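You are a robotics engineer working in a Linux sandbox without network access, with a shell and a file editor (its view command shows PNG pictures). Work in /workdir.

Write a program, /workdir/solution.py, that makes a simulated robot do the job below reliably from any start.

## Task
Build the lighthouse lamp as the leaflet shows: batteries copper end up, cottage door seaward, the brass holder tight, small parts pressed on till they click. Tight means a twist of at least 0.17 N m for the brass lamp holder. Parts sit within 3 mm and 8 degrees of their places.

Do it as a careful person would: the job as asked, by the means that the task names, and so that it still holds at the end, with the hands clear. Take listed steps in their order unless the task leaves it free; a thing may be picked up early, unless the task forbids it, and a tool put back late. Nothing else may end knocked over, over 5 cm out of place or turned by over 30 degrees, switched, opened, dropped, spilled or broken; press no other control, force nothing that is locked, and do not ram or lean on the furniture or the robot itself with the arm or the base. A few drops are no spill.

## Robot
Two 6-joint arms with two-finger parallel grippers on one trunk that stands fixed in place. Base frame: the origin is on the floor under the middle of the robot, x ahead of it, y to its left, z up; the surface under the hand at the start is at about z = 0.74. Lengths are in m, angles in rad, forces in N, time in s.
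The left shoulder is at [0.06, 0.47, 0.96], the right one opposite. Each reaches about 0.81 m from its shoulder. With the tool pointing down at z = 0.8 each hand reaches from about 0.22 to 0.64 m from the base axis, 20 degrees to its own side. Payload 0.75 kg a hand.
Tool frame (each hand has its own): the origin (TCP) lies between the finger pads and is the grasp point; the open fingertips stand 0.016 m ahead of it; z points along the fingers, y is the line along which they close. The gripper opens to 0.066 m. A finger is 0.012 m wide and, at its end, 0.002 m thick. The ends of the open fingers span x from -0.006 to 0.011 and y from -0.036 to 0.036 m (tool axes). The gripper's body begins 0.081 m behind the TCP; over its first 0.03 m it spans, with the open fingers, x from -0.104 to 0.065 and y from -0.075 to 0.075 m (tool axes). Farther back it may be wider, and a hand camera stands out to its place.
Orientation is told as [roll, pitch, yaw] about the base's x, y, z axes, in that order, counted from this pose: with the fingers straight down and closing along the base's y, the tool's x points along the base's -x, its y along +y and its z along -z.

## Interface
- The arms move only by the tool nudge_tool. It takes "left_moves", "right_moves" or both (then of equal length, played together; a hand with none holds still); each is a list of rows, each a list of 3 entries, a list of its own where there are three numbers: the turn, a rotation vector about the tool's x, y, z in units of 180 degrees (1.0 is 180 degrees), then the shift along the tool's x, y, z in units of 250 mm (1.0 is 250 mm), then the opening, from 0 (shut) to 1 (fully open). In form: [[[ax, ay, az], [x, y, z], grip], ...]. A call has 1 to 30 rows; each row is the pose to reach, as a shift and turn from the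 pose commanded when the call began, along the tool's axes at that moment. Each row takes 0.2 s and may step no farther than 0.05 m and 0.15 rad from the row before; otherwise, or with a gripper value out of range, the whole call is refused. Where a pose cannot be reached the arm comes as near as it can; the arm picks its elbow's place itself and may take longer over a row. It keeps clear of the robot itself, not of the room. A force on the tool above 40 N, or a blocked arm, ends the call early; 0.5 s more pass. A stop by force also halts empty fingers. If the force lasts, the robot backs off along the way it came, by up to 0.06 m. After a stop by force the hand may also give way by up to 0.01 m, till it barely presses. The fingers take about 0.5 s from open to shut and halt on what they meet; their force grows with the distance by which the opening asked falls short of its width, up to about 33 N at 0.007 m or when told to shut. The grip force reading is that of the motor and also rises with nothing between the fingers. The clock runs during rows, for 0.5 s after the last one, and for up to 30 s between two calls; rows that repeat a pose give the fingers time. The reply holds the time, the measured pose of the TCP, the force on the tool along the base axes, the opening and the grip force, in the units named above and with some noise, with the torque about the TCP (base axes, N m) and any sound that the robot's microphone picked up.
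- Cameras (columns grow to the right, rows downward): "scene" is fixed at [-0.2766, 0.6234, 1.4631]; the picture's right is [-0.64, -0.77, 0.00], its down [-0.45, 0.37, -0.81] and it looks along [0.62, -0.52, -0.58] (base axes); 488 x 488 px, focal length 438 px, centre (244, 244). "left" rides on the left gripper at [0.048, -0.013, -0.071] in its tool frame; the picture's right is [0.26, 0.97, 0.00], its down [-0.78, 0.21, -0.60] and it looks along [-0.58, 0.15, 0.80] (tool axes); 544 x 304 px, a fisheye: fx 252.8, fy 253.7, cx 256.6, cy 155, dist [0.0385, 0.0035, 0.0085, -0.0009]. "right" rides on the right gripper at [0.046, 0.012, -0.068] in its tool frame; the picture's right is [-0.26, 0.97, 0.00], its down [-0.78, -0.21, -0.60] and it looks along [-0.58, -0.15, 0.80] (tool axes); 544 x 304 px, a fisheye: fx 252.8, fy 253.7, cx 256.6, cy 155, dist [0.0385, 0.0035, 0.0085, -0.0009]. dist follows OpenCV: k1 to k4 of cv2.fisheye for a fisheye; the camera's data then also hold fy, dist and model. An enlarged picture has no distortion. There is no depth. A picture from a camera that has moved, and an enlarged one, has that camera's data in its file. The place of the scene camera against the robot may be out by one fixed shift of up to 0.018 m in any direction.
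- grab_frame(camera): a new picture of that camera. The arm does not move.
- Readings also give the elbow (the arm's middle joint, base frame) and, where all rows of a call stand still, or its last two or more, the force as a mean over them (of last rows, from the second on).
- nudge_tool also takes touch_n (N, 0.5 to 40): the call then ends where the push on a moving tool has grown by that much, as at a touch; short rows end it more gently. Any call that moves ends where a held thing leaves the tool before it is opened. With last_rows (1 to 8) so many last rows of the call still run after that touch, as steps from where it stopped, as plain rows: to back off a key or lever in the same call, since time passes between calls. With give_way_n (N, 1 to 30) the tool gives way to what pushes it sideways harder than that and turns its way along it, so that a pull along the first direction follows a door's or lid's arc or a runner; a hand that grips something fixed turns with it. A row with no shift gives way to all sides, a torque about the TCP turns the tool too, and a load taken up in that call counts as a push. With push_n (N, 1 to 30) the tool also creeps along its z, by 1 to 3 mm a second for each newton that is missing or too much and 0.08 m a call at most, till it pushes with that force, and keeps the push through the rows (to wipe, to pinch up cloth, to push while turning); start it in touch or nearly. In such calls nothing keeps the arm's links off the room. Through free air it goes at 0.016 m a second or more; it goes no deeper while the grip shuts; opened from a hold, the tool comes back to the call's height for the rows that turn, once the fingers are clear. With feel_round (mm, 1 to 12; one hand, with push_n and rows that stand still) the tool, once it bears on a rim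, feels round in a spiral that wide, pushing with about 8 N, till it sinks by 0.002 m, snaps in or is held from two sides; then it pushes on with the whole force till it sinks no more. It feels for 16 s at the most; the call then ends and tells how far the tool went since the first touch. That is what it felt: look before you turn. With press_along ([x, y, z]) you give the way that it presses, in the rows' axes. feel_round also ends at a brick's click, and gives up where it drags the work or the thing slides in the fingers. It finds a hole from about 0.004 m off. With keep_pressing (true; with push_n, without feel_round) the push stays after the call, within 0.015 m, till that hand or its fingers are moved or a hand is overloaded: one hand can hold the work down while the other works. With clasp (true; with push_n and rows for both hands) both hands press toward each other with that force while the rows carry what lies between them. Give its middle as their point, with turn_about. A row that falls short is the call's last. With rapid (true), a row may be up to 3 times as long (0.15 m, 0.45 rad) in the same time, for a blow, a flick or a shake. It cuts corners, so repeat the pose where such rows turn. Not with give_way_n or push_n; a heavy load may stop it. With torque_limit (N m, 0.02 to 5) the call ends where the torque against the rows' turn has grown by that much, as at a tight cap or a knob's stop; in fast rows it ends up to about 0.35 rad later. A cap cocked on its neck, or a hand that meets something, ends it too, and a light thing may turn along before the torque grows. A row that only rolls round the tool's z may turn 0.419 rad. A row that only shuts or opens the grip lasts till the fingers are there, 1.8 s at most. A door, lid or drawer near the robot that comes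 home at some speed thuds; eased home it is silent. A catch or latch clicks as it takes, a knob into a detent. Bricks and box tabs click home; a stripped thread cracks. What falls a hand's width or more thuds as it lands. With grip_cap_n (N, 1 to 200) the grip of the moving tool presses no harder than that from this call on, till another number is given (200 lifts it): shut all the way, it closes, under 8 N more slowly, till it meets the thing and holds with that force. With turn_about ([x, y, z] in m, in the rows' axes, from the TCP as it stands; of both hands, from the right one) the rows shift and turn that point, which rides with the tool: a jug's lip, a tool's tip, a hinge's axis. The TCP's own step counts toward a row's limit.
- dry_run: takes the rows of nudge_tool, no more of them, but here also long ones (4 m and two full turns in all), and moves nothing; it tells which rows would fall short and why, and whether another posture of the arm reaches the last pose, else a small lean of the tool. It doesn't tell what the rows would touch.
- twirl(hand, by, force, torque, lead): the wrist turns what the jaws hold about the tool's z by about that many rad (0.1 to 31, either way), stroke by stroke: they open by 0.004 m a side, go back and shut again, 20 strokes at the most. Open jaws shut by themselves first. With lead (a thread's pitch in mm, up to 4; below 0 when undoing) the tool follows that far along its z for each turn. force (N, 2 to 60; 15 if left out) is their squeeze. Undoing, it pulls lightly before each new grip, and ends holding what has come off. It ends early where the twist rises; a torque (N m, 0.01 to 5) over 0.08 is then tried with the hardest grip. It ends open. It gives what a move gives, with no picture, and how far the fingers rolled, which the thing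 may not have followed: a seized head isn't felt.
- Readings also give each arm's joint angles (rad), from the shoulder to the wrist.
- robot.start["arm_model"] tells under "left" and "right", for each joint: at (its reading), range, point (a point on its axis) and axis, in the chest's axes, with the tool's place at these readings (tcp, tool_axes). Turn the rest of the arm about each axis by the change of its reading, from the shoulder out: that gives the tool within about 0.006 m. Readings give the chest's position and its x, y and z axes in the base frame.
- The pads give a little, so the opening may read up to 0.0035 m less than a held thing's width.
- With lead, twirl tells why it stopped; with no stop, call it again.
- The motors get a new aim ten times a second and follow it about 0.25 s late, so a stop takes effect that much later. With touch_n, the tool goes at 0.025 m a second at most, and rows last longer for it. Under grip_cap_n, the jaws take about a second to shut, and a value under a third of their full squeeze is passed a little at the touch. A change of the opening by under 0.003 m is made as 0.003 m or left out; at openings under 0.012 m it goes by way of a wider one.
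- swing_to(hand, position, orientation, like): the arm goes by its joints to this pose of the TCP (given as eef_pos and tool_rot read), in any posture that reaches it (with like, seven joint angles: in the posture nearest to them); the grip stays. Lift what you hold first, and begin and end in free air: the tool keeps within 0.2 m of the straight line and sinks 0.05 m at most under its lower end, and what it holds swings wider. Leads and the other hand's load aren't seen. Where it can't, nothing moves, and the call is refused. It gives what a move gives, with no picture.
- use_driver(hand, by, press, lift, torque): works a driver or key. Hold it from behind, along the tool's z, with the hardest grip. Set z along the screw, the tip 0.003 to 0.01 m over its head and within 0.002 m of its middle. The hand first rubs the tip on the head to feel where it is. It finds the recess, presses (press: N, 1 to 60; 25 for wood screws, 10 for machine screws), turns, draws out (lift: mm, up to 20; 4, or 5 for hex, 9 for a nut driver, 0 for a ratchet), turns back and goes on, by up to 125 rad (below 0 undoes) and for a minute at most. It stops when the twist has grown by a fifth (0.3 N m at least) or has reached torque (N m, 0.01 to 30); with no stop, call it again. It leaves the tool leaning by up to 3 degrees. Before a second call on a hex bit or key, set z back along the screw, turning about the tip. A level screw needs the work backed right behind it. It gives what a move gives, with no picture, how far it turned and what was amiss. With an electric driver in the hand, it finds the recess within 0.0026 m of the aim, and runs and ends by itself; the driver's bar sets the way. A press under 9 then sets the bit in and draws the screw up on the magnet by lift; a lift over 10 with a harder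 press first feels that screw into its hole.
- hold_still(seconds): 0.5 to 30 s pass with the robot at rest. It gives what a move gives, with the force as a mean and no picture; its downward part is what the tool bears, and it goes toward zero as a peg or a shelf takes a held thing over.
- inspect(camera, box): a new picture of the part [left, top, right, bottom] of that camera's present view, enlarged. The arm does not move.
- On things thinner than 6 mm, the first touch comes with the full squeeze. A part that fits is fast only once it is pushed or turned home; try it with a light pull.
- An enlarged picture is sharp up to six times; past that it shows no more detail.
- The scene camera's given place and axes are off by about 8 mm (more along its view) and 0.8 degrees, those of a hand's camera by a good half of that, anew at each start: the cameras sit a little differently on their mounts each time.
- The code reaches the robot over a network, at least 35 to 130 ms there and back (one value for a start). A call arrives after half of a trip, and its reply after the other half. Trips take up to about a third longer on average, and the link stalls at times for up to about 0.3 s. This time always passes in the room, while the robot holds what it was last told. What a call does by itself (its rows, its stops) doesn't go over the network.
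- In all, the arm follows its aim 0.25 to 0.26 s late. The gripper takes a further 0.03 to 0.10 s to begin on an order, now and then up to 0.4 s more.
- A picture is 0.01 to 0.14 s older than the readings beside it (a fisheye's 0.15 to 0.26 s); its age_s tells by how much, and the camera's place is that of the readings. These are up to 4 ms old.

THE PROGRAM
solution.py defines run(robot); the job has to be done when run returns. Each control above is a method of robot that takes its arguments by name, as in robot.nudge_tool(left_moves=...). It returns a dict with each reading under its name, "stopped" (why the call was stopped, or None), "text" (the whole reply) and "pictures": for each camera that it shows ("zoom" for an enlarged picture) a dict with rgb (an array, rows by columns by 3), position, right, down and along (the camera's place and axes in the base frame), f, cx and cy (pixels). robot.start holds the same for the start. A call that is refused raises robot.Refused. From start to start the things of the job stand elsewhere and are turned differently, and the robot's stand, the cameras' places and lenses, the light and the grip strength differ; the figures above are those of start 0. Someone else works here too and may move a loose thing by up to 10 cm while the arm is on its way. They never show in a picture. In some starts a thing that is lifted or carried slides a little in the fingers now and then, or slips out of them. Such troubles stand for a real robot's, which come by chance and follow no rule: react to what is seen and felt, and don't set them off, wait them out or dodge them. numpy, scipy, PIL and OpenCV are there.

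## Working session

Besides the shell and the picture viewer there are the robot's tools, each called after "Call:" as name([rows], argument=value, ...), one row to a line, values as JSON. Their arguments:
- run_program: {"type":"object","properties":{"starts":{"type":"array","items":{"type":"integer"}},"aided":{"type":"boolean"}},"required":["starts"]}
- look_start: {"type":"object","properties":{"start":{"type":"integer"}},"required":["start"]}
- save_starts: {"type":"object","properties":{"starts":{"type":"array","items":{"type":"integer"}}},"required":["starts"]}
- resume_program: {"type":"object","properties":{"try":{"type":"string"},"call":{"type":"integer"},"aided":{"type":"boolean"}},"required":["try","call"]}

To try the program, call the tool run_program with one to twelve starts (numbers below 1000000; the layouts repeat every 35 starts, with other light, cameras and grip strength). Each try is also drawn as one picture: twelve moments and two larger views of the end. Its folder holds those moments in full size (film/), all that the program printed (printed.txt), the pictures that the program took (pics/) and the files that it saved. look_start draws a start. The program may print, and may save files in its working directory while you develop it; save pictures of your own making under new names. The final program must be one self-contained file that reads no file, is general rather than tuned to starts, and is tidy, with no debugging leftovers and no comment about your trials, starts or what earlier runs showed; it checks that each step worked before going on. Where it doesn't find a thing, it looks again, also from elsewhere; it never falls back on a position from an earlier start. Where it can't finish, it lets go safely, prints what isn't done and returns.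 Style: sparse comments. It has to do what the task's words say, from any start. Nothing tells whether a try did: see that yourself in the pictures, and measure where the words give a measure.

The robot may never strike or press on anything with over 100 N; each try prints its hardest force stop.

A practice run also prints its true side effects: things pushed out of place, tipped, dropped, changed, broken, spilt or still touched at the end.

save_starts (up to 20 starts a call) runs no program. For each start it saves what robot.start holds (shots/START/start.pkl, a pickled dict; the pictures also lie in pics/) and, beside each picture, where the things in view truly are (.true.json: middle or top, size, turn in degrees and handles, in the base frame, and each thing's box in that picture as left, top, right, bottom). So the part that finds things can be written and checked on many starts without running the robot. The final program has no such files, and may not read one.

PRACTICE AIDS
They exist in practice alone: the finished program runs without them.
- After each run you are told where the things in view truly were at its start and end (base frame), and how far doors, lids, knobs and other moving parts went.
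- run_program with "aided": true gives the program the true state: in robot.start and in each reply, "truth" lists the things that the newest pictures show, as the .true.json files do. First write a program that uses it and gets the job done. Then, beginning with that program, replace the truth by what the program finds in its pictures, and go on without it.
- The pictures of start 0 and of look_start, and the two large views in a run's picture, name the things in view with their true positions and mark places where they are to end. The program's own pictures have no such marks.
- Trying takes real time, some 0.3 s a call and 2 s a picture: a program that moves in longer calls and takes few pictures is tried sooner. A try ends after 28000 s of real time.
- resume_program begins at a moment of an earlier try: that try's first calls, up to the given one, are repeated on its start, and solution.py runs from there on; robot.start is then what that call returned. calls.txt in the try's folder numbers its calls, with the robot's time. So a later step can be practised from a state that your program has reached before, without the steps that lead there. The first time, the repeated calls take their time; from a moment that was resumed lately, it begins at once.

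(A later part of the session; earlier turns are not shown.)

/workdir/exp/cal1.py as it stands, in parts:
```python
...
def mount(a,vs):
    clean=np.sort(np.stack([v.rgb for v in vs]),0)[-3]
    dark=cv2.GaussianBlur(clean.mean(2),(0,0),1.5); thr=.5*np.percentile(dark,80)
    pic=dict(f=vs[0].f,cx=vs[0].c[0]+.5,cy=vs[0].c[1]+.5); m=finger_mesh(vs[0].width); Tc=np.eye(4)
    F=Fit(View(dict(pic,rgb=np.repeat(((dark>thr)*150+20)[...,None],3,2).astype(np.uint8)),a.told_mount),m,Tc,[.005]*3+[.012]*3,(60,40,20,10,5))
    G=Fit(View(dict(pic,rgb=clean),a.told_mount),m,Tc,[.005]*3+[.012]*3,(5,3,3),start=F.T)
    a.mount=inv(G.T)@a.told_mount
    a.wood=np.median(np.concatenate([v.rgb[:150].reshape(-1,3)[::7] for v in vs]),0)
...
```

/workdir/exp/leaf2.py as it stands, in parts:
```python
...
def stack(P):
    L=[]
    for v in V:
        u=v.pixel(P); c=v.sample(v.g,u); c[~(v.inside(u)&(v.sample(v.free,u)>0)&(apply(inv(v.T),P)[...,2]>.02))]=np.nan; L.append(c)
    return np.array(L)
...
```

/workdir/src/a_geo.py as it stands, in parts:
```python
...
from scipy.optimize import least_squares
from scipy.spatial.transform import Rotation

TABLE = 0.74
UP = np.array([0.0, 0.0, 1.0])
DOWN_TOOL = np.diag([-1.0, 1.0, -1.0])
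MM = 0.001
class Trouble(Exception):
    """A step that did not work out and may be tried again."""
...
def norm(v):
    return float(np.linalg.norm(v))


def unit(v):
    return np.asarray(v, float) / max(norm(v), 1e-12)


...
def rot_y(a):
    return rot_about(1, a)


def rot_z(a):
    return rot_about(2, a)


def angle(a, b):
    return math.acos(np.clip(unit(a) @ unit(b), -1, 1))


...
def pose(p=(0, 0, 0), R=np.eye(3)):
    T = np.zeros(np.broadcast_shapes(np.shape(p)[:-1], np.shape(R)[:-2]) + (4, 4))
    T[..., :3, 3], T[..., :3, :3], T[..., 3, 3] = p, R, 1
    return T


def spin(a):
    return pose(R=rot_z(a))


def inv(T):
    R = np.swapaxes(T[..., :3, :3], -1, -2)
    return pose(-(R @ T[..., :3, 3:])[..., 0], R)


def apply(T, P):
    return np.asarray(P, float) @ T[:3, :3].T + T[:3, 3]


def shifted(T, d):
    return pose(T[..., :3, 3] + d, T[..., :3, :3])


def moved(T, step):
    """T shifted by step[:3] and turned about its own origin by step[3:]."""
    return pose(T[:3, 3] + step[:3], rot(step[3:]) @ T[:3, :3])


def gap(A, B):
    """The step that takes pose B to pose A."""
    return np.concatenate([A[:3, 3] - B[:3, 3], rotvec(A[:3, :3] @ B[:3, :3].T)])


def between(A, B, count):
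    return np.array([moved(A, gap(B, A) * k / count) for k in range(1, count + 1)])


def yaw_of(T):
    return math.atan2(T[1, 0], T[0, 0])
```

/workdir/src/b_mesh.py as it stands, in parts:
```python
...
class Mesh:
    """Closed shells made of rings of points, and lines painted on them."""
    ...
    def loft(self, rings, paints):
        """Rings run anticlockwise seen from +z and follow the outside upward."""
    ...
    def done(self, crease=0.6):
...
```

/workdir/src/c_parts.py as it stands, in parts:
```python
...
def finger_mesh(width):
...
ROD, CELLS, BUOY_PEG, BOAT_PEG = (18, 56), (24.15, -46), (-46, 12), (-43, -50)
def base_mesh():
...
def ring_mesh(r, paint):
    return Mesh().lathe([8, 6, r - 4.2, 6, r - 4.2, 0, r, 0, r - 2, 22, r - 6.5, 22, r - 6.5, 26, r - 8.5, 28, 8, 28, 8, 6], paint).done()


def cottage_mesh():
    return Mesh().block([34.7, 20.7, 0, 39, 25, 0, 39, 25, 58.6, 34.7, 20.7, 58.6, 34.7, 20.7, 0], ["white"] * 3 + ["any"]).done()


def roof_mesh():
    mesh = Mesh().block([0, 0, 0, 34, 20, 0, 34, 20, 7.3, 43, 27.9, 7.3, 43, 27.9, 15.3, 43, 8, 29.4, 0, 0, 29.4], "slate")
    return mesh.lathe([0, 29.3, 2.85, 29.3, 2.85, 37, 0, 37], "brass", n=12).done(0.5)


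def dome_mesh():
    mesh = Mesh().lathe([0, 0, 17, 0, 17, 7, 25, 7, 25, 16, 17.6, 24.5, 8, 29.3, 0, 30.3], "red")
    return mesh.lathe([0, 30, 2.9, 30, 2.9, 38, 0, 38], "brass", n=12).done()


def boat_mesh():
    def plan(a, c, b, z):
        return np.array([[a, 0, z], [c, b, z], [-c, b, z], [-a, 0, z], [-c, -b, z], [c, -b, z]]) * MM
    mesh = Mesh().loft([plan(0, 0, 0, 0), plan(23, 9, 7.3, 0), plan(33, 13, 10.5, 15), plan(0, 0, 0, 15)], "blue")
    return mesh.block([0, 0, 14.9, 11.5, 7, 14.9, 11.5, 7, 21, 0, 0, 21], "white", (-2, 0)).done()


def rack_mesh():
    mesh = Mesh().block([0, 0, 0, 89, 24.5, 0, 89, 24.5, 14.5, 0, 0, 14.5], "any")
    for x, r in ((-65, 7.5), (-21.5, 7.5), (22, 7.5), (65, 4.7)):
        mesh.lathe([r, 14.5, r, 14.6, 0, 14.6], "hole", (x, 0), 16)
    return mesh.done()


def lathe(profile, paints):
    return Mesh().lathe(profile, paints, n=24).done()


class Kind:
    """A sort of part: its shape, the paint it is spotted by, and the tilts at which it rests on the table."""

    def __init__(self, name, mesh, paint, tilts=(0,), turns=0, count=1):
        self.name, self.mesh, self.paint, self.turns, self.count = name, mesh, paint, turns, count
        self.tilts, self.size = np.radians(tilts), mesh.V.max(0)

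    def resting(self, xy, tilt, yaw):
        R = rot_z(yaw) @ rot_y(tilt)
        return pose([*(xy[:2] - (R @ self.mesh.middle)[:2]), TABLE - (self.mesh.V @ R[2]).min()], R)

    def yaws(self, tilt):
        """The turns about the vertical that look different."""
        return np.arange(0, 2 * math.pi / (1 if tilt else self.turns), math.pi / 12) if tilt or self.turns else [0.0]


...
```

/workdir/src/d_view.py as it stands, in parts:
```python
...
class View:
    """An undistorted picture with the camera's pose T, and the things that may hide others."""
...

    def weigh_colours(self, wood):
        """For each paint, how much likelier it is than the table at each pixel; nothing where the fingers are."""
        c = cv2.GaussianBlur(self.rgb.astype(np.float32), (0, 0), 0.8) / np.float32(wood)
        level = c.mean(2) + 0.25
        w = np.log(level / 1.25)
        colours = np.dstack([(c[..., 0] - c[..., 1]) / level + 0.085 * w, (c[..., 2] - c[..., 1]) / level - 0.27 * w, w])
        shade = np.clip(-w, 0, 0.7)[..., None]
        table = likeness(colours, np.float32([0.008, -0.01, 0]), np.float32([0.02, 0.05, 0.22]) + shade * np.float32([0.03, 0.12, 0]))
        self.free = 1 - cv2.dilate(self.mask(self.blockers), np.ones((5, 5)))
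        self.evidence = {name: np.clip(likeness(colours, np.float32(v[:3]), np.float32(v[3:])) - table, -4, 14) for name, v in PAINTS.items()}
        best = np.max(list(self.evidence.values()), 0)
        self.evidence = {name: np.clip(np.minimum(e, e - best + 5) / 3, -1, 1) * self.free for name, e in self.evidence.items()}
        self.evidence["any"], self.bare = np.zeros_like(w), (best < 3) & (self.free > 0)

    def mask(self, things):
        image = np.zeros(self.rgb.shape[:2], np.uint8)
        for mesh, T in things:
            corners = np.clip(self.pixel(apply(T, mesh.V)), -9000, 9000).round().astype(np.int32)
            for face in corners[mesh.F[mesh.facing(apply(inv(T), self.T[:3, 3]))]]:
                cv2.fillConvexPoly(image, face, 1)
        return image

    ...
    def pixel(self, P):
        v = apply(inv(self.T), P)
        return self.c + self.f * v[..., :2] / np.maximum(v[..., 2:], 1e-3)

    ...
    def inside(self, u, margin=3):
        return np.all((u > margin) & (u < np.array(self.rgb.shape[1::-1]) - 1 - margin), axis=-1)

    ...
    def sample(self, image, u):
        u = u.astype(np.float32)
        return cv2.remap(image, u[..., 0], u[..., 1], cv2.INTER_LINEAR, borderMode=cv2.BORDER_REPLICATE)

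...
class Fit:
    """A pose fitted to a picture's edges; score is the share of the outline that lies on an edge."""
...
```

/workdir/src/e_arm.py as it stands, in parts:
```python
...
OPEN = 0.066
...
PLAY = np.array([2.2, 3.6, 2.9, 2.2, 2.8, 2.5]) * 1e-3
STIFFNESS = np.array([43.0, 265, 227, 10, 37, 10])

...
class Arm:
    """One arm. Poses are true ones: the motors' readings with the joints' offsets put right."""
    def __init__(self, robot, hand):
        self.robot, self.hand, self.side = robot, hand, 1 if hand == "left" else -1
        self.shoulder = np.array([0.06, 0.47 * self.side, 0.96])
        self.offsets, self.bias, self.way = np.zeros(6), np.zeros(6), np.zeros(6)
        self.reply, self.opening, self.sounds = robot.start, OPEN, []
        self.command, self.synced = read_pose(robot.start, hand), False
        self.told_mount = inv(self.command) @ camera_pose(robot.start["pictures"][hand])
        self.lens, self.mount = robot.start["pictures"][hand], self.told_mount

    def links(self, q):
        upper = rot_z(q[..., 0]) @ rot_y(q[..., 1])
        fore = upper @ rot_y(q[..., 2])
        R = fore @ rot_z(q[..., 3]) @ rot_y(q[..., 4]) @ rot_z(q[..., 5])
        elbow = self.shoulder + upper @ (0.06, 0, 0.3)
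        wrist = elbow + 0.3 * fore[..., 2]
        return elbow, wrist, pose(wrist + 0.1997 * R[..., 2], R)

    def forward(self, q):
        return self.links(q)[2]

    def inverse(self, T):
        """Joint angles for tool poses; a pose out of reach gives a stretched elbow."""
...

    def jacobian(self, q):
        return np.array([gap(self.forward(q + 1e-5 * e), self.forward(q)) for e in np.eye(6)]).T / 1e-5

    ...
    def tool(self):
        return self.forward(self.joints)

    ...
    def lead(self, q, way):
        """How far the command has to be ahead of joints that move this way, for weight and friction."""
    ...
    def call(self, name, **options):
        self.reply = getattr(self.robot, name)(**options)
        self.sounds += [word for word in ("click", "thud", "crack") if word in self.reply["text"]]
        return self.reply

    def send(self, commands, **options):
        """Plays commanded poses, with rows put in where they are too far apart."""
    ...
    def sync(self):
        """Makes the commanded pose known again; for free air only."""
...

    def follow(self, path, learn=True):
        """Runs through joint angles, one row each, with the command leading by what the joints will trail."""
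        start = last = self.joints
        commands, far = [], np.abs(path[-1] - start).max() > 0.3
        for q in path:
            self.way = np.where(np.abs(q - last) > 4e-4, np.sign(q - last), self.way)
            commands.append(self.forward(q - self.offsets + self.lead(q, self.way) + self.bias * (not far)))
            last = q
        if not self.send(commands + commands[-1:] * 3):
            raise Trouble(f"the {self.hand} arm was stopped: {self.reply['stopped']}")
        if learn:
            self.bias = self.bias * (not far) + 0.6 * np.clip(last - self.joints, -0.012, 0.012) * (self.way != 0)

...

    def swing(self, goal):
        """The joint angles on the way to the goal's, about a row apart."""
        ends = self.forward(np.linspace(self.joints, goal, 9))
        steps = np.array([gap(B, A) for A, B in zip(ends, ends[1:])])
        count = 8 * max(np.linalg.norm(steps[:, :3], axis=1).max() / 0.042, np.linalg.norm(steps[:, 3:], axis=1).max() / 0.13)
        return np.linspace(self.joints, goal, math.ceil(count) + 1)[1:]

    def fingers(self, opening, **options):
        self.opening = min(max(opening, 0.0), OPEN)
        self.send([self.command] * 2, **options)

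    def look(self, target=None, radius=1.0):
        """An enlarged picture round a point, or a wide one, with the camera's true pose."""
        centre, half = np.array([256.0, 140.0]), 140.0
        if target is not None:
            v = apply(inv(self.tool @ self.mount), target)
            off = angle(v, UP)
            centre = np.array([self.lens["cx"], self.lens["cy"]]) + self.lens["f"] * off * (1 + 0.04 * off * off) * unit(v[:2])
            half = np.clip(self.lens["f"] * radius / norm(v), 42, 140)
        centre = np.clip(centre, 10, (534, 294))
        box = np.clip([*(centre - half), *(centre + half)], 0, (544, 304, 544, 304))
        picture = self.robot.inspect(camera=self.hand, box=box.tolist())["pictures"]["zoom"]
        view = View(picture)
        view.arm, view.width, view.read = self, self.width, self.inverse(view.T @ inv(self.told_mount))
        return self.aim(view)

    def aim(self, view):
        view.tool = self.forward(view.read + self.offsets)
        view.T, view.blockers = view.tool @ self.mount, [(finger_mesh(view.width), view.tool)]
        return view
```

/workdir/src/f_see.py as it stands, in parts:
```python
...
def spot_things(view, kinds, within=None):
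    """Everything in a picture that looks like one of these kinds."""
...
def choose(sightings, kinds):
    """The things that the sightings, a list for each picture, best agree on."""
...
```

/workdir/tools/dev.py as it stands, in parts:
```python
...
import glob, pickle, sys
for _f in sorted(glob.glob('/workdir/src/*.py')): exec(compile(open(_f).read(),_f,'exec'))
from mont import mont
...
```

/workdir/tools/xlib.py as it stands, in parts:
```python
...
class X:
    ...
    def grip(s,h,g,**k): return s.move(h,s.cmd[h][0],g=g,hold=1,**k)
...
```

```bash
cd /workdir; python3 - <<'E'
s=open('src/c_parts.py').read()
a=s.index('class Kind:')
s=s[:a]+'''def leaflet_mesh():
    z = np.arange(0, 265, 11)
    rings = [np.array([[0.58 * h + x, y, h] for x, y in ((12, -213), (12, 213), (-3, 213), (-3, -213))]) * MM for h in z]
    return Mesh().loft([rings[0] * (1, 0, 1), *rings, rings[-1] * (1, 0, 1)], "any").done()


class Kind:
    """A sort of part: its shape, the paint it is spotted by, the height and width of its grip in mm,
    and the tilts at which it rests on the table. turns counts the turns about its axis that look alike, 0 for any."""

    def __init__(self, name, mesh, paint, grip=(0, 0), tilts=(0,), turns=0, count=1):
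        self.name, self.mesh, self.paint, self.turns, self.count = name, mesh, paint, turns, count
        self.tilts, self.size = np.radians(tilts), mesh.V.max(0)
        self.grip, self.width = UP * grip[0] * MM, grip[1] * MM

    def resting(self, xy, tilt, yaw):
        R = rot_z(yaw) @ rot_y(tilt)
        return pose([*(xy[:2] - (R @ self.mesh.middle)[:2]), TABLE - (self.mesh.V @ R[2]).min()], R)

    def yaws(self, tilt):
        """The turns about the vertical that look different."""
        return np.arange(0, 2 * math.pi / (1 if tilt else self.turns), math.pi / 12) if tilt or self.turns else [0.0]


BASE, LEAFLET = base_mesh(), leaflet_mesh()
KINDS = {kind.name: kind for kind in [
    Kind("battery", lathe([0, 0, 6.9, 0, 6.9, 33, 6.9, 48.3, 2.4, 48.3, 2.4, 50, 0, 50], ["navy"] * 2 + ["copper"] * 2 + ["any"] * 2),
         "navy", (33, 14), (0, 90), count=3),
    Kind("buoy", lathe([0, 9, 3.4, 9, 3.4, 1.25, 4.65, 0, 10, 0, 10, 11, 4, 26, 3, 30, 0, 30], "yellow"), "brass", (7, 20), (0, 90, 110)),
    Kind("boat", boat_mesh(), "navy", (12, 21), turns=2),
    Kind("cottage", cottage_mesh(), "white", (45, 50), turns=2),
    Kind("roof", roof_mesh(), "slate", (13, 56), turns=2),
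    Kind("chimney", lathe([0, 9, 3.3, 9, 3.3, 1.2, 4.5, 0, 7, 0, 7, 18.4, 0, 18.4], "copper"), "copper", (11, 14), (0, 90)),
    *(Kind(f"ring {2 * r + 1}", ring_mesh(r, paint), paint, (13, 2 * r - 1))
      for r, paint in zip(range(29, 20, -2), itertools.cycle(("white", "red")))),
    Kind("gallery", lathe([4, 0, 21, 0, 28, 7, 28, 18.8, 23.6, 18.8, 21.7, 16.9, 21.7, 11.5, 4, 11.5, 4, 0], "black"), "black", (14, 56)),
    Kind("holder", lathe([0, 0, 8.4, 0, 8.4, 9, 11.7, 9, 11.7, 22, 4.2, 22, 4.2, 14, 0, 14], "brass"), "brass", (17, 23)),
    Kind("bulb", lathe([0, 0, 4, 0, 4, 7, 8, 7, 8, 17, 8, 23, 4.8, 29, 0, 30], ["white"] * 4 + ["cream"] * 3), "white", (17, 16), (90,)),
    Kind("glass", lathe([17.8, 0, 21, 0, 21, 4, 21, 50, 21, 54, 17.8, 54, 17.8, 50, 17.8, 4, 17.8, 0],
                        ["black", "black", "glass", "black", "black", "black", "glass", "black"]), "black", (42, 42)),
    Kind("dome", dome_mesh(), "red", (13, 50)),
    Kind("finial", lathe([0, 9, 3.3, 9, 3.3, 1.2, 4.5, 0, 6.8, 0, 6.8, 11.5, 3.5, 17.2, 0, 20], "brass"), "brass", (8, 14), (0, 90)),
    Kind("rack", rack_mesh(), "hole", turns=1)]}


class Thing:
    def __init__(self, kind, T, quality=0.0):
        self.kind, self.mesh, self.T, self.quality = kind, kind.mesh, T, quality

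    @property
    def middle(self):
        return apply(self.T, self.mesh.middle)

    @property
    def tilt(self):
        return angle(self.T[:3, 2], UP)


class Seat:
    """A part's place on the base, in mm; entry is the length of its close fit."""

    def __init__(self, name, xy, z, entry, yaw=0.0, clicks=False):
        self.kind, self.T = KINDS[name], pose(np.array([*xy, z]) * MM, rot_z(yaw))
        self.entry, self.clicks = entry * MM, clicks


SEATS = [
    *(Seat("battery", (CELLS[0], CELLS[1] + k), 22, 16) for k in (22, 0, -22)),
    Seat("buoy", BUOY_PEG, 22, 7, clicks=True), Seat("boat", BOAT_PEG, 22, 7, math.pi / 2, clicks=True),
    Seat("cottage", CELLS, 22, 16, -math.pi / 2), Seat("roof", CELLS, 73.3, 7.3, -math.pi / 2),
    Seat("chimney", CELLS, 102.7, 7.6, clicks=True),
    *(Seat(f"ring {59 - 4 * k}", ROD, 27 + 22 * k, 6) for k in range(5)),
    Seat("gallery", ROD, 137, 6), Seat("holder", ROD, 148.5, 12), Seat("bulb", ROD, 163.5, 7, clicks=True),
    Seat("glass", ROD, 148.5, 7.3), Seat("dome", ROD, 195.5, 7), Seat("finial", ROD, 225.8, 7.7, clicks=True)]


'''
s=s.replace('"white", (-2, 0)).done()','"white").done()')
open('src/c_parts.py','w').write(s)

s=open('src/e_arm.py').read()
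s=s.replace("STIFFNESS = np.array([43.0, 265, 227, 10, 37, 10])","STIFFNESS = np.array([150.0, 300, 320, 45, 100, 20])")
s=s.replace('''    def follow(self, path, learn=True):
        """Runs through joint angles, one row each, with the command leading by what the joints will trail."""
        start = last = self.joints
        commands, far = [], np.abs(path[-1] - start).max() > 0.3
        for q in path:
            self.way = np.where(np.abs(q - last) > 4e-4, np.sign(q - last), self.way)
            commands.append(self.forward(q - self.offsets + self.lead(q, self.way) + self.bias * (not far)))
            last = q
''','''    def follow(self, path, learn=True):
        """Runs through joint angles, one row each, with the command leading by what the joints will trail."""
        start = last = self.joints
        commands, far = [], np.abs(path[-1] - start).max() > 0.3
        for q in path:
            self.way = np.where(np.abs(q - last) > 4e-4, np.sign(q - last), self.way)
            commands.append(self.forward(q - self.offsets + self.lead(q, self.way) + self.bias * (not far)))
            last = q
''')
a=s.index('    def swing(self, goal):'); b=s.index('    def fingers(')
s=s[:a]+'''    def press(self, T, force, torque=0.0):
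        """Leans on what the tool touches at T, with a force downward and a twist about the vertical."""
        q = self.inverse(T)
        load = self.jacobian(q).T @ np.array([0, 0, -force, 0, 0, torque])
        self.way = np.clip(load / STIFFNESS / PLAY, -1, 1)
        command = self.forward(q - self.offsets + self.lead(q, self.way) + load / STIFFNESS)
        return self.send([*between(self.command, command, 3), command, command])

    def swing(self, start, goal):
        """The joint angles on the way from start to goal, about a row apart."""
        ends = self.forward(np.linspace(start, goal, 9))
        shift = np.linalg.norm(np.diff(ends[:, :3, 3], axis=0), axis=1).max()
        turn = np.linalg.norm(np.diff(ends[:, :3, :3], axis=0), axis=(1, 2)).max() / math.sqrt(2)
        return np.linspace(start, goal, math.ceil(8 * max(shift / 0.042, turn / 0.13) + 1e-6) + 1)[1:]

'''+s[b:]
s=s.replace('''        view.arm, view.width, view.read = self,''','''        view.arm, view.width, view.read = self,''')
open('src/e_arm.py','w').write(s)
s=open('src/d_view.py').read()
s=s.replace('''    def weigh_colours(self, wood):''','''    def weigh_colours(self):''').replace("/ np.float32(wood)","/ np.float32(self.arm.wood)")
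open('src/d_view.py','w').write(s)
E
cat > src/g_room.py <<'E'
# ---------------------------------------------------------------- keeping clear

GRID = 0.002
FLOOR_PLAN = np.dstack([*np.meshgrid(np.arange(500) * GRID, np.arange(900) * GRID - 0.9), np.full((900, 500), TABLE)])


def cell(P):
    return np.clip(((P[..., :2] - FLOOR_PLAN[0, 0, :2]) / GRID).round().astype(np.int32), 0, (499, 899))


def disc(radius):
    return cv2.getStructuringElement(cv2.MORPH_ELLIPSE, (2 * radius + 1,) * 2)


def shell(*spans, step=12):
    """Points on the faces of a box given in mm."""
    P = np.stack(np.meshgrid(*(np.linspace(a, b, math.ceil((b - a) / step) + 1) for a, b in spans)), -1).reshape(-1, 3)
    return P[((P == P.min(0)) | (P == P.max(0))).any(1)] * MM


def body_points(side):
    return np.vstack([shell((-36, 28), (-84, 84), (-100, -68)), shell((-120, -36), (-20, 20), (-136, -93)),
                      shell((35, 67), sorted((0, -25 * side)), (-90, -68)), shell((-36, 36), (-36, 36), (-235, -110), step=18)])


def finger_points(width):
    z = np.array([16.1, 11, 5, -3, -13, -25, -36, -47, -58])
    x0, x1, y0, y1 = (np.interp(z, (-47, -25, 16.1), v) for v in ((-27, -15.8, -1), (27, 16.8, 8.9), (6, 4, 0), (29, 20.4, 1.6)))
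    return np.vstack([np.c_[x0 + a * (x1 - x0), side * (width / MM / 2 + y), z]
                      for side in (1, -1) for a in (0, 0.33, 0.67, 1) for y in (y0, (y0 + y1) / 2, y1)]) * MM


class Heights:
    """The room as a height for each spot of the table, also grown sideways in steps."""

    def __init__(self, ground, things=()):
        self.map = ground.astype(np.float32)
        for mesh, T in things:
            faces, layer = apply(T, mesh.V)[mesh.F[mesh.N @ T[2, :3] > -0.2]], np.zeros_like(self.map)
            tops = faces[..., 2].max(1)
            for corners, top in zip(cell(faces[np.argsort(tops)]), np.sort(tops)):
                cv2.fillConvexPoly(layer, corners, top)
            np.maximum(self.map, layer, out=self.map)
        self.grown = np.dstack([self.map, *(cv2.dilate(self.map, disc(r)) for r in (1, 3, 6, 10))])

    def clearance(self, T, points):
        """About how far the points, in each of the poses, stay from everything; 0.02 at most."""
        P = points.astype(np.float32) @ np.swapaxes(T[..., :3, :3], -1, -2).astype(np.float32) + T[..., None, :3, 3].astype(np.float32)
        i = cell(P)
        above = np.maximum(P[..., 2:] - self.grown[i[..., 1], i[..., 0]], np.float32([-9, 0.0015, 0.003, 0.007, 0.013]))
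        return np.minimum(above.min((-1, -2)), 0.02)

    def round_arm(self, arm, q):
        elbow, wrist, T = arm.links(q)
        forearm = pose(wrist[..., None, :] + (elbow - wrist)[..., None, :] * np.linspace(0.1, 0.7, 5)[:, None])
        return np.minimum(self.clearance(T, body_points(arm.side)),
                          self.clearance(forearm, shell((-35, 35), (-35, 35), (-40, -39), step=24)).min(-1))

    def in_sight(self, eye, point, short=0.04):
        """Whether nothing stands between the eyes and the point, but for its nearest surroundings."""
        way = eye - point
        length = np.linalg.norm(way, axis=-1)[..., None, None]
        P = point[..., None, :] + way[..., None, :] / length * (short + (length - short) * np.linspace(0, 1, 40)[:, None])
        i = cell(P)
        return (P[..., 2] > self.grown[i[..., 1], i[..., 0], 2]).all(-1)

    def route(self, arm, goal, load):
        """Joint angles that lead to the goal with the arm and the load's points in the clear, or None."""
        def margin(q):
            return np.minimum(self.round_arm(arm, q), self.clearance(arm.forward(q), load))

        def stops(q):
            T = arm.forward(q)
            inward = unit((arm.shoulder - T[:3, 3]) * (1, 1, 0))
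            raised = [arm.inverse(shifted(T, UP * up + inward * back)) for up in (0.03, 0.07, 0.12, 0.18, 0.25) for back in (0, 0.08)]
            raised += [q - (0, turn, fold, 0, 0, 0) for turn in (0.15, 0.3, 0.5, 0.7) for fold in (0, -0.5 * turn, -turn)]
            least = min(margin(q) - 0.001, 0.012)
            return [q] + [p for p in raised if arm.room(p) > min(arm.room(q), 0) - 0.01 and np.abs(p - q).max() < 1.2
                          and margin(p) > 0.012 and margin(np.linspace(q, p, 14)).min() > least]

        def length(ends):
            return sum(norm((b - a) * (1, 1, 1, 0.4, 0.5, 0.2)) for a, b in zip(ends, ends[1:]))

        def free(a, b):
            count = 3 * len(arm.swing(a, b)) + 1
            near = np.linspace(0, count / 12, count)
            least = np.minimum(0.012, np.minimum(margin(a) + 0.012 * (near > 1), margin(b) + 0.012 * (near[::-1] > 1)) - 0.001)
            return (margin(np.linspace(a, b, count)) > least).all()

        start = arm.joints
        if free(start, goal):
            return arm.swing(start, goal)
        ways = [[start, a, b, goal] for a in stops(start) for b in stops(goal)]
        ways = sorted(ways, key=length)[:150] + sorted(([start, a, arm.tucked(a), arm.tucked(b), b, goal] for _, a, b, _ in ways), key=length)[:80]
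        for ends in ways:
            if all(free(a, b) for a, b in zip(ends[1:-2], ends[2:-1])):
                return np.vstack([arm.swing(a, b) for a, b in zip(ends, ends[1:]) if norm(a - b) > 0])
        return None


E
cat > src/h_plan.py <<'E'
# ---------------------------------------------------------------- planning grips

BACK_OFF = pose([0, 0, -0.045])
PITCHES = np.radians(np.arange(-180, 180, 7.5))
DEPTHS = (0.006, 0.0095, 0.0125)


def holds_of(kind):
    """The poses that a part may have in the fingers."""
    return np.array([pose([0.004, 0, depth], rot_y(pitch)) @ pose(-kind.grip) @ spin(flip)
                     for pitch in PITCHES for depth in DEPTHS for flip in (0, math.pi)[:1 + (kind.name == "cottage")]])


def spins_of(kind, T):
    """The poses of a part that are as good as T."""
    if kind.turns:
        return T @ spin(np.array([0, math.pi][:1 + (kind.name != "cottage")]))
    if abs(T[2, 2]) > 0.98:
        return T @ spin(np.radians(np.arange(0, 360, 10)))
    return T @ spin(math.atan2(T[2, 1], T[2, 0]) + np.array([0, math.pi]))


def stance_costs(arm, heights, tools, opening, rise=0.025, back_off=True):
    """What it costs to grip or let go at each tool pose, and to come and go; infinite where it cannot be done."""
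    T, costs = tools.reshape(-1, 4, 4), np.full(tools.shape[:-2], np.inf)
    k = np.flatnonzero(T[:, 2, 2] < -0.3)
    q = arm.inverse(np.stack([T[k], T[k] @ BACK_OFF if back_off else T[k], shifted(T[k], UP * rise)]))
    room = arm.room(q).min(0)
    keep = (room > 0.02) & (np.abs(q - q[0]).max((0, 2)) < 0.9)
    k, q, room = k[keep], q[:, keep], room[keep]
    fingers = heights.clearance(T[k], finger_points(opening))
    keep = fingers > 0.001
    k, q, room, fingers = k[keep], q[:, keep], room[keep], fingers[keep]
    body = heights.round_arm(arm, q[:1 + back_off]).min(0, initial=1)
    lean = np.arccos(np.clip(-T[k, 2, 2], -1, 1))
    cost = (lean / 0.7) ** 2 + 0.1 / (room + 0.05) + ((0.02 - body) / 0.01) ** 2 + 0.0015 / fingers + 0.1 / q[0, :, 4] ** 2
    costs.flat[k] = np.where(body > 0.004, cost, np.inf)
    return costs


def gape(kind):
    return min(kind.width + 0.018, OPEN)


def slack(kind):
    return min(kind.width + 0.009, OPEN)


class Stop:
    """A pose at which a part is picked up or put down, with the best tool pose and its cost for each arm and hold."""

    def __init__(self, arms, heights, kind, T, holds, opening, rise=0.025, back_off=True):
        self.T, tools = T, spins_of(kind, T) @ inv(holds)[:, None]
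        costs = np.array([stance_costs(arm, heights, tools, opening, rise, back_off) for arm in arms])
        self.costs, self.tools = costs.min(2), tools[np.arange(len(holds)), costs.argmin(2)]


def rise_over(heights, kind, T):
    """How far above this pose the part is clear of all that lies under it."""
    i = cell(apply(T, np.vstack([kind.mesh.V * (k, k, 1) for k in (0, 0.5, 1)])))
    return max(heights.grown[i[:, 1], i[:, 0], 3].max() - apply(T, kind.mesh.V)[:, 2].min(), 0.01) + 0.014


def view_poses(arm, heights, point, distance, facing=None):
    """Joint angles from which the hand's camera sees the point, with their costs."""
    R = rot_z(np.radians(np.arange(0, 360, 15)))[:, None] @ rot_y(-np.radians(np.arange(-30, 50, 10))) @ DOWN_TOOL
    R = R.reshape(-1, 3, 3)
    sight = R @ unit([-0.42, 0.11 * arm.side, 0.9])
    T = pose(point - sight * distance - R @ arm.mount[:3, 3], R)
    q = arm.inverse(T)
    keep = (arm.room(q) > 0.03) & heights.in_sight(point - sight * distance, np.broadcast_to(point, sight.shape), 0.06)
    q, T, sight = q[keep], T[keep], sight[keep]
    keep = np.minimum(heights.round_arm(arm, q), heights.clearance(T, finger_points(OPEN))) > 0.015
    q, sight = q[keep], sight[keep]
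    odd = (np.arccos(-sight[:, 2]) - 0.5) ** 2 if facing is None else 2 * (1 + sight @ unit(facing + UP * 0.8))
    return q, 4 * odd + 0.3 * np.linalg.norm((q - arm.joints) * (1, 1, 1, 0.5, 0.5, 0.5), axis=1)


E
python3 - <<'E'
s=open('/workdir/src/e_arm.py').read()
s=s.replace('''    def jacobian(self, q):''','''    def tucked(self, q):
        """The arm drawn in and up, facing the same way."""
        return np.array([q[0], -0.35, 1.95, *q[3:]])

    def jacobian(self, q):''')
s=s.replace("self.reply, self.opening, self.sounds = robot.start, OPEN, []","self.reply, self.opening, self.sounds = robot.start, OPEN, []\n        self.held = self.hold = self.wood = None")
open('/workdir/src/e_arm.py','w').write(s)
E
cat > src/i_survey.py <<'E'
# ---------------------------------------------------------------- getting to know the table

SURVEY = ((0.25, 0.46, -0.05), (0.36, 0.46, 0), (0.47, 0.46, 0.22), (0.47, 0.25, 0.22), (0.36, 0.25, 0), (0.22, 0.25, -0.15),
          (0.22, 0.04, -0.12), (0.36, 0.04, 0.05), (0.45, 0.05, 0.3))


def fit_mount(arm, views):
    """Finds the camera's place on the hand from the fingers, which are what stays dark in all pictures."""
    clean = np.sort(np.stack([view.rgb for view in views]), 0)[-3]
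    grey = cv2.GaussianBlur(clean.mean(2), (0, 0), 1.5)
    outline = np.dstack([(grey > 0.5 * np.percentile(grey, 80)) * 150 + 20] * 3).astype(np.uint8)
    lens, T = dict(f=views[0].f, cx=views[0].c[0] + 0.5, cy=views[0].c[1] + 0.5), np.eye(4)
    for rgb, reaches in ((outline, (60, 40, 20, 10, 5)), (clean, (5, 3, 3))):
        T = Fit(View(dict(lens, rgb=rgb), arm.told_mount), finger_mesh(views[0].width), np.eye(4), [0.005] * 3 + [0.012] * 3, reaches, T).T
    arm.mount = inv(T) @ arm.told_mount
    arm.wood = np.median(np.concatenate([view.rgb[:150].reshape(-1, 3)[::7] for view in views]), 0)


def spot_base(view):
    """The base's rough pose by its land and sea, with the evidence for it."""
    P = FLOOR_PLAN[::2, ::2] + UP * 0.022
    u = view.pixel(P)
    seen = view.sample(np.dstack([view.evidence["land"], view.evidence["sea"]]), u)
    seen = np.maximum(seen, 0) * view.inside(u)[..., None]
    grid, best = np.dstack(np.meshgrid(*[np.arange(-35, 36) * 2 * GRID] * 2)), (0, None)
    if seen.sum((0, 1)).min() > 60:
        for yaw in np.radians(np.arange(0, 360, 7.5)):
            x, y = np.moveaxis(grid @ rot_z(yaw)[:2, :2] / MM, -1, 0)
            slab = (np.abs(x) < 67) & (np.abs(y) < 104)
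            land = slab & (x > -22) & (np.hypot(x - ROD[0], y - ROD[1]) > 35) & ((np.abs(x - CELLS[0]) > 20) | (np.abs(y - CELLS[1]) > 34))
            match = cv2.matchTemplate(seen, np.dstack([land, slab & (x < -28)]).astype(np.float32) * 2 - 0.5, cv2.TM_CCORR)
            i, j = np.unravel_index(match.argmax(), match.shape)
            if match[i, j] > best[0]:
                best = (match[i, j], pose([*P[i + 35, j + 35, :2], TABLE], rot_z(yaw)))
    return best


def fit_base(view):
    evidence, T = spot_base(view)
    if evidence > 400:
        fit = Fit(view, BASE, T, [0.02] * 3 + [0.06] * 3, (24, 16, 10, 6, 3, 3))
        if fit.score > 0.7 and fit.count > 120:
            return fit
    return None


def calibrate(arms, sightings):
    """Finds the joints' offsets, the cameras' places and the base's pose from the base as seen in many postures."""
    def misfit(x):
        base, out = pose([x[0], x[1], TABLE], rot_z(x[2])), []
        for arm, (offsets, step) in zip(arms, x[3:].reshape(2, 2, 6)):
            out += [offsets / 0.05, step / ([0.0005] * 3 + [0.003] * 3)]
            out += [gap(arm.forward(view.read + offsets) @ moved(arm.mount, step) @ seen, base) / ([0.0003] * 3 + [0.0015] * 3) * weight
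                    for view, seen, weight in sightings if view.arm is arm]
        return np.concatenate(out)

    rough = sightings[-1][0].T @ sightings[-1][1]
    x = least_squares(misfit, np.r_[rough[:2, 3], yaw_of(rough), np.zeros(24)], loss="soft_l1", f_scale=2).x
    for arm, (offsets, step) in zip(arms, x[3:].reshape(2, 2, 6)):
        arm.offsets, arm.mount = offsets, moved(arm.mount, step)
    return pose([x[0], x[1], TABLE], rot_z(x[2]))


def from_above(views, images):
    """The mean of one image for each picture, laid on the table, and how many pictures show each spot."""
    total, count = np.zeros((2, *FLOOR_PLAN.shape[:2]))
    for view, image in zip(views, images):
        u = view.pixel(FLOOR_PLAN)
        seen = view.inside(u) & (view.sample(view.free, u) > 0)
        total, count = total + seen * view.sample(image.astype(np.float32), u), count + seen
    return total / np.maximum(count, 1), count


def find_leaflet(views):
    """The leaflet's pose from the foot of the largest white patch."""
    white = from_above(views, [view.evidence["white"] > 0.3 for view in views])[0] > 0.6
    _, labels, stats, _ = cv2.connectedComponentsWithStats(cv2.morphologyEx(white.astype(np.uint8), cv2.MORPH_CLOSE, disc(3)))
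    if stats[1:, 4].max(initial=0) < 4000:
        return None
    patch = labels == 1 + stats[1:, 4].argmax()
    rows = np.flatnonzero(patch.any(1))
    x, y = FLOOR_PLAN[rows, patch[rows].argmax(1), :2].T
    slope, foot = theilslopes(x, y, method="joint")[:2]
    near = x < foot + slope * y + 0.03
    middle = (y[near].min() + y[near].max()) / 2
    return pose([foot + slope * middle, middle, TABLE], rot_z(-math.atan(slope)))


class Room:
    """What is known of the table, and the arms' ways about it."""

    def __init__(self, robot):
        self.arms = [Arm(robot, hand) for hand in ("left", "right")]
        self.base, self.fixed, self.loose, self.built = None, [], [], {}
        self.ground = np.where(FLOOR_PLAN[..., 0] < 0.68, TABLE + 0.165, TABLE + 0.3)
        self.bare = self.cached = None

    def solids(self, skip=None):
        return [*self.fixed, *([] if self.base is None else [(BASE, self.base)]),
                *((thing.mesh, thing.T) for thing in [*self.loose, *self.built.values()] if thing is not skip)]

    def heights(self, skip=None):
        solids = self.solids(skip)
        key = b"".join(T.tobytes() for _, T in solids), id(self.ground)
        if not self.cached or self.cached[0] != key:
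            self.cached = key, Heights(self.ground, solids)
        return self.cached[1]

    def travel(self, arm, goal, skip=None):
        for other in self.arms:
            if other is not arm:
                self.park(other)
        self.move(arm, goal, skip)

    def move(self, arm, goal, skip=None):
        load = finger_points(max(arm.width, arm.opening))
        if arm.held:
            load = np.vstack([load, apply(arm.hold, arm.held.mesh.V)])
        arm.sync()
        path = self.heights(skip).route(arm, goal, load)
        if path is None:
            raise Trouble(f"the {arm.hand} arm has no free way")
        arm.follow(path)

    def park(self, arm):
        rest = pose([0.25, 0.6 * arm.side, 1.05], DOWN_TOOL)
        if norm(arm.tool[:3, 3] - rest[:3, 3]) > 0.05:
            self.move(arm, arm.inverse(rest))

    def view_of(self, point, distance, radius, facing=None):
        """Takes the handiest free camera to where it sees the point."""
        options = [(cost + (arm.tool[1, 3] * arm.side > 0.55), k, q) for k, arm in enumerate(self.arms) if not arm.held
                   for scale in (1, 1.4) for q, cost in zip(*view_poses(arm, self.heights(), point, distance * scale, facing))
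                   for cost in [cost + 2 * scale]]
        if not options:
            raise Trouble("no camera can get a view")
        _, k, q = min(options, key=lambda option: option[0])
        self.travel(self.arms[k], q)
        return self.arms[k].look(point, radius)

    def survey(self):
        views, sightings = [], []
        for arm in self.arms:
            arm.sync()
        for arm in self.arms:
            for x, y, lean in SURVEY:
                self.travel(arm, arm.inverse(pose([x, y * arm.side + 0.02, 1.0], rot_y(-lean) @ rot_z(-0.26 * arm.side) @ DOWN_TOOL)))
                views.append(arm.look())
            fit_mount(arm, views[-len(SURVEY):])
        for view in views:
            view.arm.aim(view).weigh_colours()
            fit = fit_base(view)
            if fit:
                sightings.append((view, inv(view.T) @ fit.T, 0.5))
        if not sightings:
            raise Trouble("the base is not to be seen")
        middle = np.median([(view.T @ seen)[:3, 3] for view, seen, _ in sightings], 0) + UP * 0.03
        for arm in self.arms[::-1]:
            for q in self.varied_postures(arm, middle):
                self.travel(arm, q)
                view = arm.look(middle, 0.16)
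                view.weigh_colours()
                fit = fit_base(view)
                if fit:
                    sightings.append((view, inv(view.T) @ fit.T, 1.0))
        self.base = calibrate(self.arms, sightings)
        self.take_stock([view.arm.aim(view) for view in views])

    def varied_postures(self, arm, point, count=7):
        options = np.vstack([view_poses(arm, self.heights(), point, distance)[0] for distance in (0.27, 0.33)])
        chosen = [options[np.linalg.norm(options - arm.joints, axis=1).argmin()]]
        while len(chosen) < count:
            apart = np.linalg.norm((options[:, None] - chosen) * (2, 1.5, 1, 1, 1.5, 0.7), axis=2).min(1)
            chosen.append(options[apart.argmax()])
        return sorted(chosen, key=lambda q: q[3] + q[5])

    def take_stock(self, views):
        leaflet = find_leaflet(views)
        self.fixed = [] if leaflet is None else [(LEAFLET, leaflet)]
        sightings = []
        for view in views:
            view.ignore(self.solids())
            sightings.append(spot_things(view, KINDS.values()))
        things = choose(sightings, KINDS.values())
        self.fixed += [(thing.mesh, thing.T) for thing in things if thing.kind.name == "rack"]
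        self.loose = [thing for thing in things if thing.kind.name != "rack"]
        for view in views:
            view.ignore(self.solids(), 7)
        bare, count = from_above(views, [view.bare for view in views])
        self.bare = ((bare > 0.5) | (count == 0)) & (cv2.morphologyEx((bare > 0.5).astype(np.uint8), cv2.MORPH_CLOSE, disc(30)) > 0)
        clutter = cv2.morphologyEx(((bare < 0.2) & (count > 0) & (FLOOR_PLAN[..., 0] > 0.3)).astype(np.uint8), cv2.MORPH_OPEN, disc(5))
        self.ground = TABLE + np.maximum(0.03 * clutter, 0.025 * (FLOOR_PLAN[..., 0] < 0.17))
        for arm in self.arms:
            self.ground[np.linalg.norm((FLOOR_PLAN - arm.shoulder)[..., :2], axis=2) < 0.08] = TABLE + 0.12


E
python3 - <<'E'
s=open('/workdir/src/a_geo.py').read()
s=s.replace("from scipy.spatial.transform import Rotation\n","from scipy.spatial.transform import Rotation\nfrom scipy.stats import theilslopes\n")
open('/workdir/src/a_geo.py','w').write(s)
s=open('/workdir/src/d_view.py').read()
s=s.replace('''        self.free = 1 - cv2.dilate(self.mask(self.blockers), np.ones((5, 5)))
''','')
s=s.replace('''-1, 1) * self.free for name, e in self.evidence.items()}
        self.evidence["any"], self.bare = np.zeros_like(w), (best < 3) & (self.free > 0)
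''','''-1, 1) for name, e in self.evidence.items()}
        self.evidence["any"], self.bare, self.free = np.zeros_like(w), best < 3, np.ones(w.shape, np.uint8)
        self.ignore(self.blockers)

    def ignore(self, things, margin=2):
        self.free &= 1 - cv2.dilate(self.mask(things), np.ones((2 * margin + 1,) * 2))
        for evidence in self.evidence.values():
            evidence *= self.free
''')
open('/workdir/src/d_view.py','w').write(s)
E
cat > tools/live.py <<'E'
"""sources as one namespace + logging, for experiments"""
import glob, pickle, sys, time, os, types, functools
for _f in sorted(glob.glob('/workdir/src/*.py')): exec(compile(open(_f).read(),_f,'exec'))
np.set_printoptions(suppress=True,precision=4,linewidth=200)
class Rec:
    """passes calls on and counts them"""
    def __init__(s,robot): s.r=robot; s.start=robot.start; s.Refused=robot.Refused; s.n=0; s.last=robot.start
    def __getattr__(s,n):
        if n.startswith('__'): raise AttributeError(n)
        def f(**k):
            s.n+=1; r=getattr(s.r,n)(**k)
            if 'time' in r:
                s.last=r
                extra=[l for l in r['text'].split('\n') if not l.startswith(('time','left_','right_','chest'))]
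                if extra or r['stopped']: log('   REPLY',n,r['stopped'],' | '.join(extra)[:400])
            return r
        return f
REC=[None]; LOG=[None]
def log(*a):
    if LOG[0] is None: LOG[0]=open('log.txt','w',buffering=1)
    print(REC[0].n if REC[0] else 0,*a,file=LOG[0])
def pack(v,**k):
    return dict(png=cv2.imencode('.png',v.rgb)[1],f=v.f,c=v.c,hand=v.arm.hand,width=v.width,read=v.read,T=v.T,**k)
def mm(v,n=1): return np.round(np.asarray(v)*1e3,n).tolist()
MESHES={id(k.mesh):k.name for k in KINDS.values()}; MESHES[id(BASE)]='BASE'; MESHES[id(LEAFLET)]='LEAFLET'
class Saver(pickle.Pickler):
    def persistent_id(s,o):
        if isinstance(o,Rec): return ('robot',)
        if isinstance(o,Kind): return ('kind',o.name)
        if isinstance(o,Seat): return ('seat',SEATS.index(o))
        if isinstance(o,Mesh) and id(o) in MESHES: return ('mesh',MESHES[id(o)])
        if isinstance(o,(Heights,View)): return ('none',)
class Loader(pickle.Unpickler):
    def find_class(s,m,n): return globals()[n] if m=='live' else super().find_class(m,n)
    def persistent_load(s,p):
        return {'robot':lambda:REC[0],'kind':lambda:KINDS[p[1]],'seat':lambda:SEATS[p[1]],'none':lambda:None,'mesh':lambda:KINDS[p[1]].mesh if p[1] in KINDS else globals()[p[1]]}[p[0]]()
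def checkpoint(job,label=''):
    r=job.arms[0].call('hold_still',seconds=.5); os.makedirs('ck',exist_ok=True); c,job.cached=job.cached,None
    with open(f"ck/{r['time']:.1f}_{r['left_eef_pos'][0]:.3f}_{r['right_eef_pos'][0]:.3f}.pkl",'wb') as f: Saver(f).dump((job,REC[0].n))
    job.cached=c; log('CHECKPOINT',label,'t',r['time'])
def restore(start):
    fs=glob.glob('/workdir/runs/*/ck/*.pkl')
    def d(f):
        t,a,b=map(float,os.path.basename(f)[:-4].split('_')); return (round(abs(t-start['time'])/2+abs(a-start['left_eef_pos'][0])*300+abs(b-start['right_eef_pos'][0])*300,1),-os.path.getmtime(f))
    f=min(fs,key=d); job,n=Loader(open(f,'rb')).load(); REC[0].n=n; log('RESTORED',f,d(f)[0]); return job
def keep(view,tag,things=(),**k):
    os.makedirs('views',exist_ok=True)
    pickle.dump(pack(view,tag=tag,tool=view.tool,things=[(MESHES[id(m)],T) for m,T in things],blockers=[(MESHES[id(m)],T) for m,T in view.blockers if id(m) in MESHES],wood=view.arm.wood,**k),open(f"views/{REC[0].n:04d}_{tag.replace(' ','')}.pkl",'wb'))
def watch(cls,name,after=None,before=None):
    f=getattr(cls,name)
    @functools.wraps(f)
    def g(*a,**k):
        pre=before(*a,**k) if before else None
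        try: r=f(*a,**k)
        except Trouble as e: log('  TROUBLE in',name,':',e); raise
        if after: after(r,pre,*a,**k)
        return r
    setattr(cls,name,g)
if os.path.exists('/workdir/tools/hooks.py'): exec(compile(open('/workdir/tools/hooks.py').read(),'hooks.py','exec'))
E
cat > solution.py <<'E'
import sys; sys.path.insert(0,'/workdir/tools')
from live import *
def run(robot):
    REC[0]=rb=Rec(robot); t=time.time(); room=Room(rb); room.survey()
    log('base',mm(room.base[:2,3]),yaw_of(room.base),[mm(a.offsets) for a in room.arms],time.time()-t)
    for th in room.loose: log(th.kind.name,mm(th.middle,0),round(th.quality,2),round(math.degrees(th.tilt)))
    log([(MESHES[id(m)],mm(T[:2,3],0),yaw_of(T)) for m,T in room.fixed])
    cv2.imwrite('map.png',np.dstack([np.clip((room.heights().map-TABLE)*3000,0,255)]*2+[room.bare*90]).astype(np.uint8).transpose(1,0,2)[::-1,::-1])
    checkpoint(room)
E
```

```text
(no output)
```

Call:
run_program(starts=[5])

```text
start 5: the program crashed; ended at 51 s after 40 calls; force stops 0; side effects: none; picture: runs/014_start5/film.png
truly, at the start (base frame, m): tower ring middle [0.578, 0.216, 0.754], turned -131.0 degrees; tower ring middle [0.378, 0.156, 0.754], turned -157.0 degrees; tower ring middle [0.583, 0.453, 0.754], turned 66.0 degrees; tower ring middle [0.587, 0.07, 0.754], turned 157.0 degrees; tower ring middle [0.41, 0.391, 0.754], turned -137.0 degrees; night light battery middle [0.609, -0.176, 0.765], turned 6.0 degrees; night light battery middle [0.624, -0.037, 0.765], turned -112.0 degrees; night light battery middle [0.491, -0.137, 0.765], turned 5.0 degrees; lighthouse gallery middle [0.419, 0.28, 0.749], turned -107.0 degrees; lantern glass middle [0.577, 0.358, 0.767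], turned 84.0 degrees; lantern dome middle [0.279, 0.259, 0.759], turned -160.0 degrees; toy cottage middle [0.312, -0.139, 0.769], turned 87.0 degrees; cottage roof middle [0.534, -0.438, 0.758], turned 163.0 degrees; brass lamp holder middle [0.356, -0.051, 0.751], turned 97.0 degrees; night light bulb middle [0.578, -0.062, 0.748], turned 15.0 degrees; brass finial middle [0.25, 0.052, 0.747], turned 131.0 degrees
truly, at the end (base frame, m): tower ring middle [0.578, 0.216, 0.754], turned -131.0 degrees; tower ring middle [0.378, 0.156, 0.754], turned -157.0 degrees; tower ring middle [0.583, 0.453, 0.754], turned 66.0 degrees; tower ring middle [0.587, 0.07, 0.754], turned 157.0 degrees; tower ring middle [0.41, 0.391, 0.754], turned -137.0 degrees; night light battery middle [0.609, -0.176, 0.765], turned 6.0 degrees; night light battery middle [0.624, -0.037, 0.765], turned -112.0 degrees; night light battery middle [0.491, -0.137, 0.765], turned 5.0 degrees; lighthouse gallery middle [0.419, 0.28, 0.749], turned -107.0 degrees; lantern glass middle [0.577, 0.358, 0.767], turned 84.0 degrees; lantern dome middle [0.279, 0.259, 0.759], turned -160.0 degrees; toy cottage middle [0.312, -0.139, 0.769], turned 87.0 degrees; cottage roof middle [0.534, -0.438, 0.758], turned 163.0 degrees; brass lamp holder middle [0.356, -0.051, 0.751], turned 97.0 degrees; night light bulb middle [0.578, -0.062, 0.748], turned 15.0 degrees; brass finial middle [0.25, 0.052, 0.747], turned 131.0 degrees
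Traceback (most recent call last):
  File "solution.py", line 4, in run
    REC[0]=rb=Rec(robot); t=time.time(); room=Room(rb); room.survey()
                                                        ~~~~~~~~~~~^^
  File "/workdir/src/i_survey.py", line 159, in survey
    for q in self.varied_postures(arm, middle):
             ~~~~~~~~~~~~~~~~~~~~^^^^^^^^^^^^^
  File "/workdir/src/i_survey.py", line 171, in varied_postures
    chosen = [options[np.linalg.norm(options - arm.joints, axis=1).argmin()]]
                      ~~~~~~~~~~~~~~~~~~~~~~~~~~~~~~~~~~~~~~~~~~~~~~~~~~~^^
ValueError: attempt to get argmin of an empty sequence
```

```bash
cd /workdir; cat runs/014*/log.txt | cut -c1-250
```

```text
3    REPLY nudge_tool None right joints allow a turn about the tool's z of: [3.665, -2.443]
4    REPLY nudge_tool None left joints allow a turn about the tool's z of: [2.618, -3.316]
6    REPLY nudge_tool None left joints allow a turn about the tool's z of: [2.618, -3.316]
8    REPLY nudge_tool None left joints allow a turn about the tool's z of: [2.618, -3.316]
10    REPLY nudge_tool None left joints allow a turn about the tool's z of: [3.316, -2.793]
12    REPLY nudge_tool None left joints allow a turn about the tool's z of: [3.316, -2.618]
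14    REPLY nudge_tool None left joints allow a turn about the tool's z of: [3.491, -2.443]
16    REPLY nudge_tool None left joints allow a turn about the tool's z of: [3.84, -2.094]
18    REPLY nudge_tool None left joints allow a turn about the tool's z of: [3.665, -2.269]
20    REPLY nudge_tool None left joints allow a turn about the tool's z of: [3.665, -2.443]
22    REPLY nudge_tool None left joints allow a turn about the tool's z of: [2.443, -3.665]
23    REPLY nudge_tool None right joints allow a turn about the tool's z of: [3.142, -2.967]
25    REPLY nudge_tool None right joints allow a turn about the tool's z of: [3.142, -2.793]
27    REPLY nudge_tool None right joints allow a turn about the tool's z of: [3.142, -2.793]
29    REPLY nudge_tool None right joints allow a turn about the tool's z of: [2.618, -3.316]
31    REPLY nudge_tool None right joints allow a turn about the tool's z of: [2.618, -3.316]
33    REPLY nudge_tool None right joints allow a turn about the tool's z of: [2.443, -3.665]
35    REPLY nudge_tool None right joints allow a turn about the tool's z of: [2.094, -3.84]
37    REPLY nudge_tool None right joints allow a turn about the tool's z of: [2.269, -3.665]
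39    REPLY nudge_tool None right joints allow a turn about the tool's z of: [2.269, -3.665]
```

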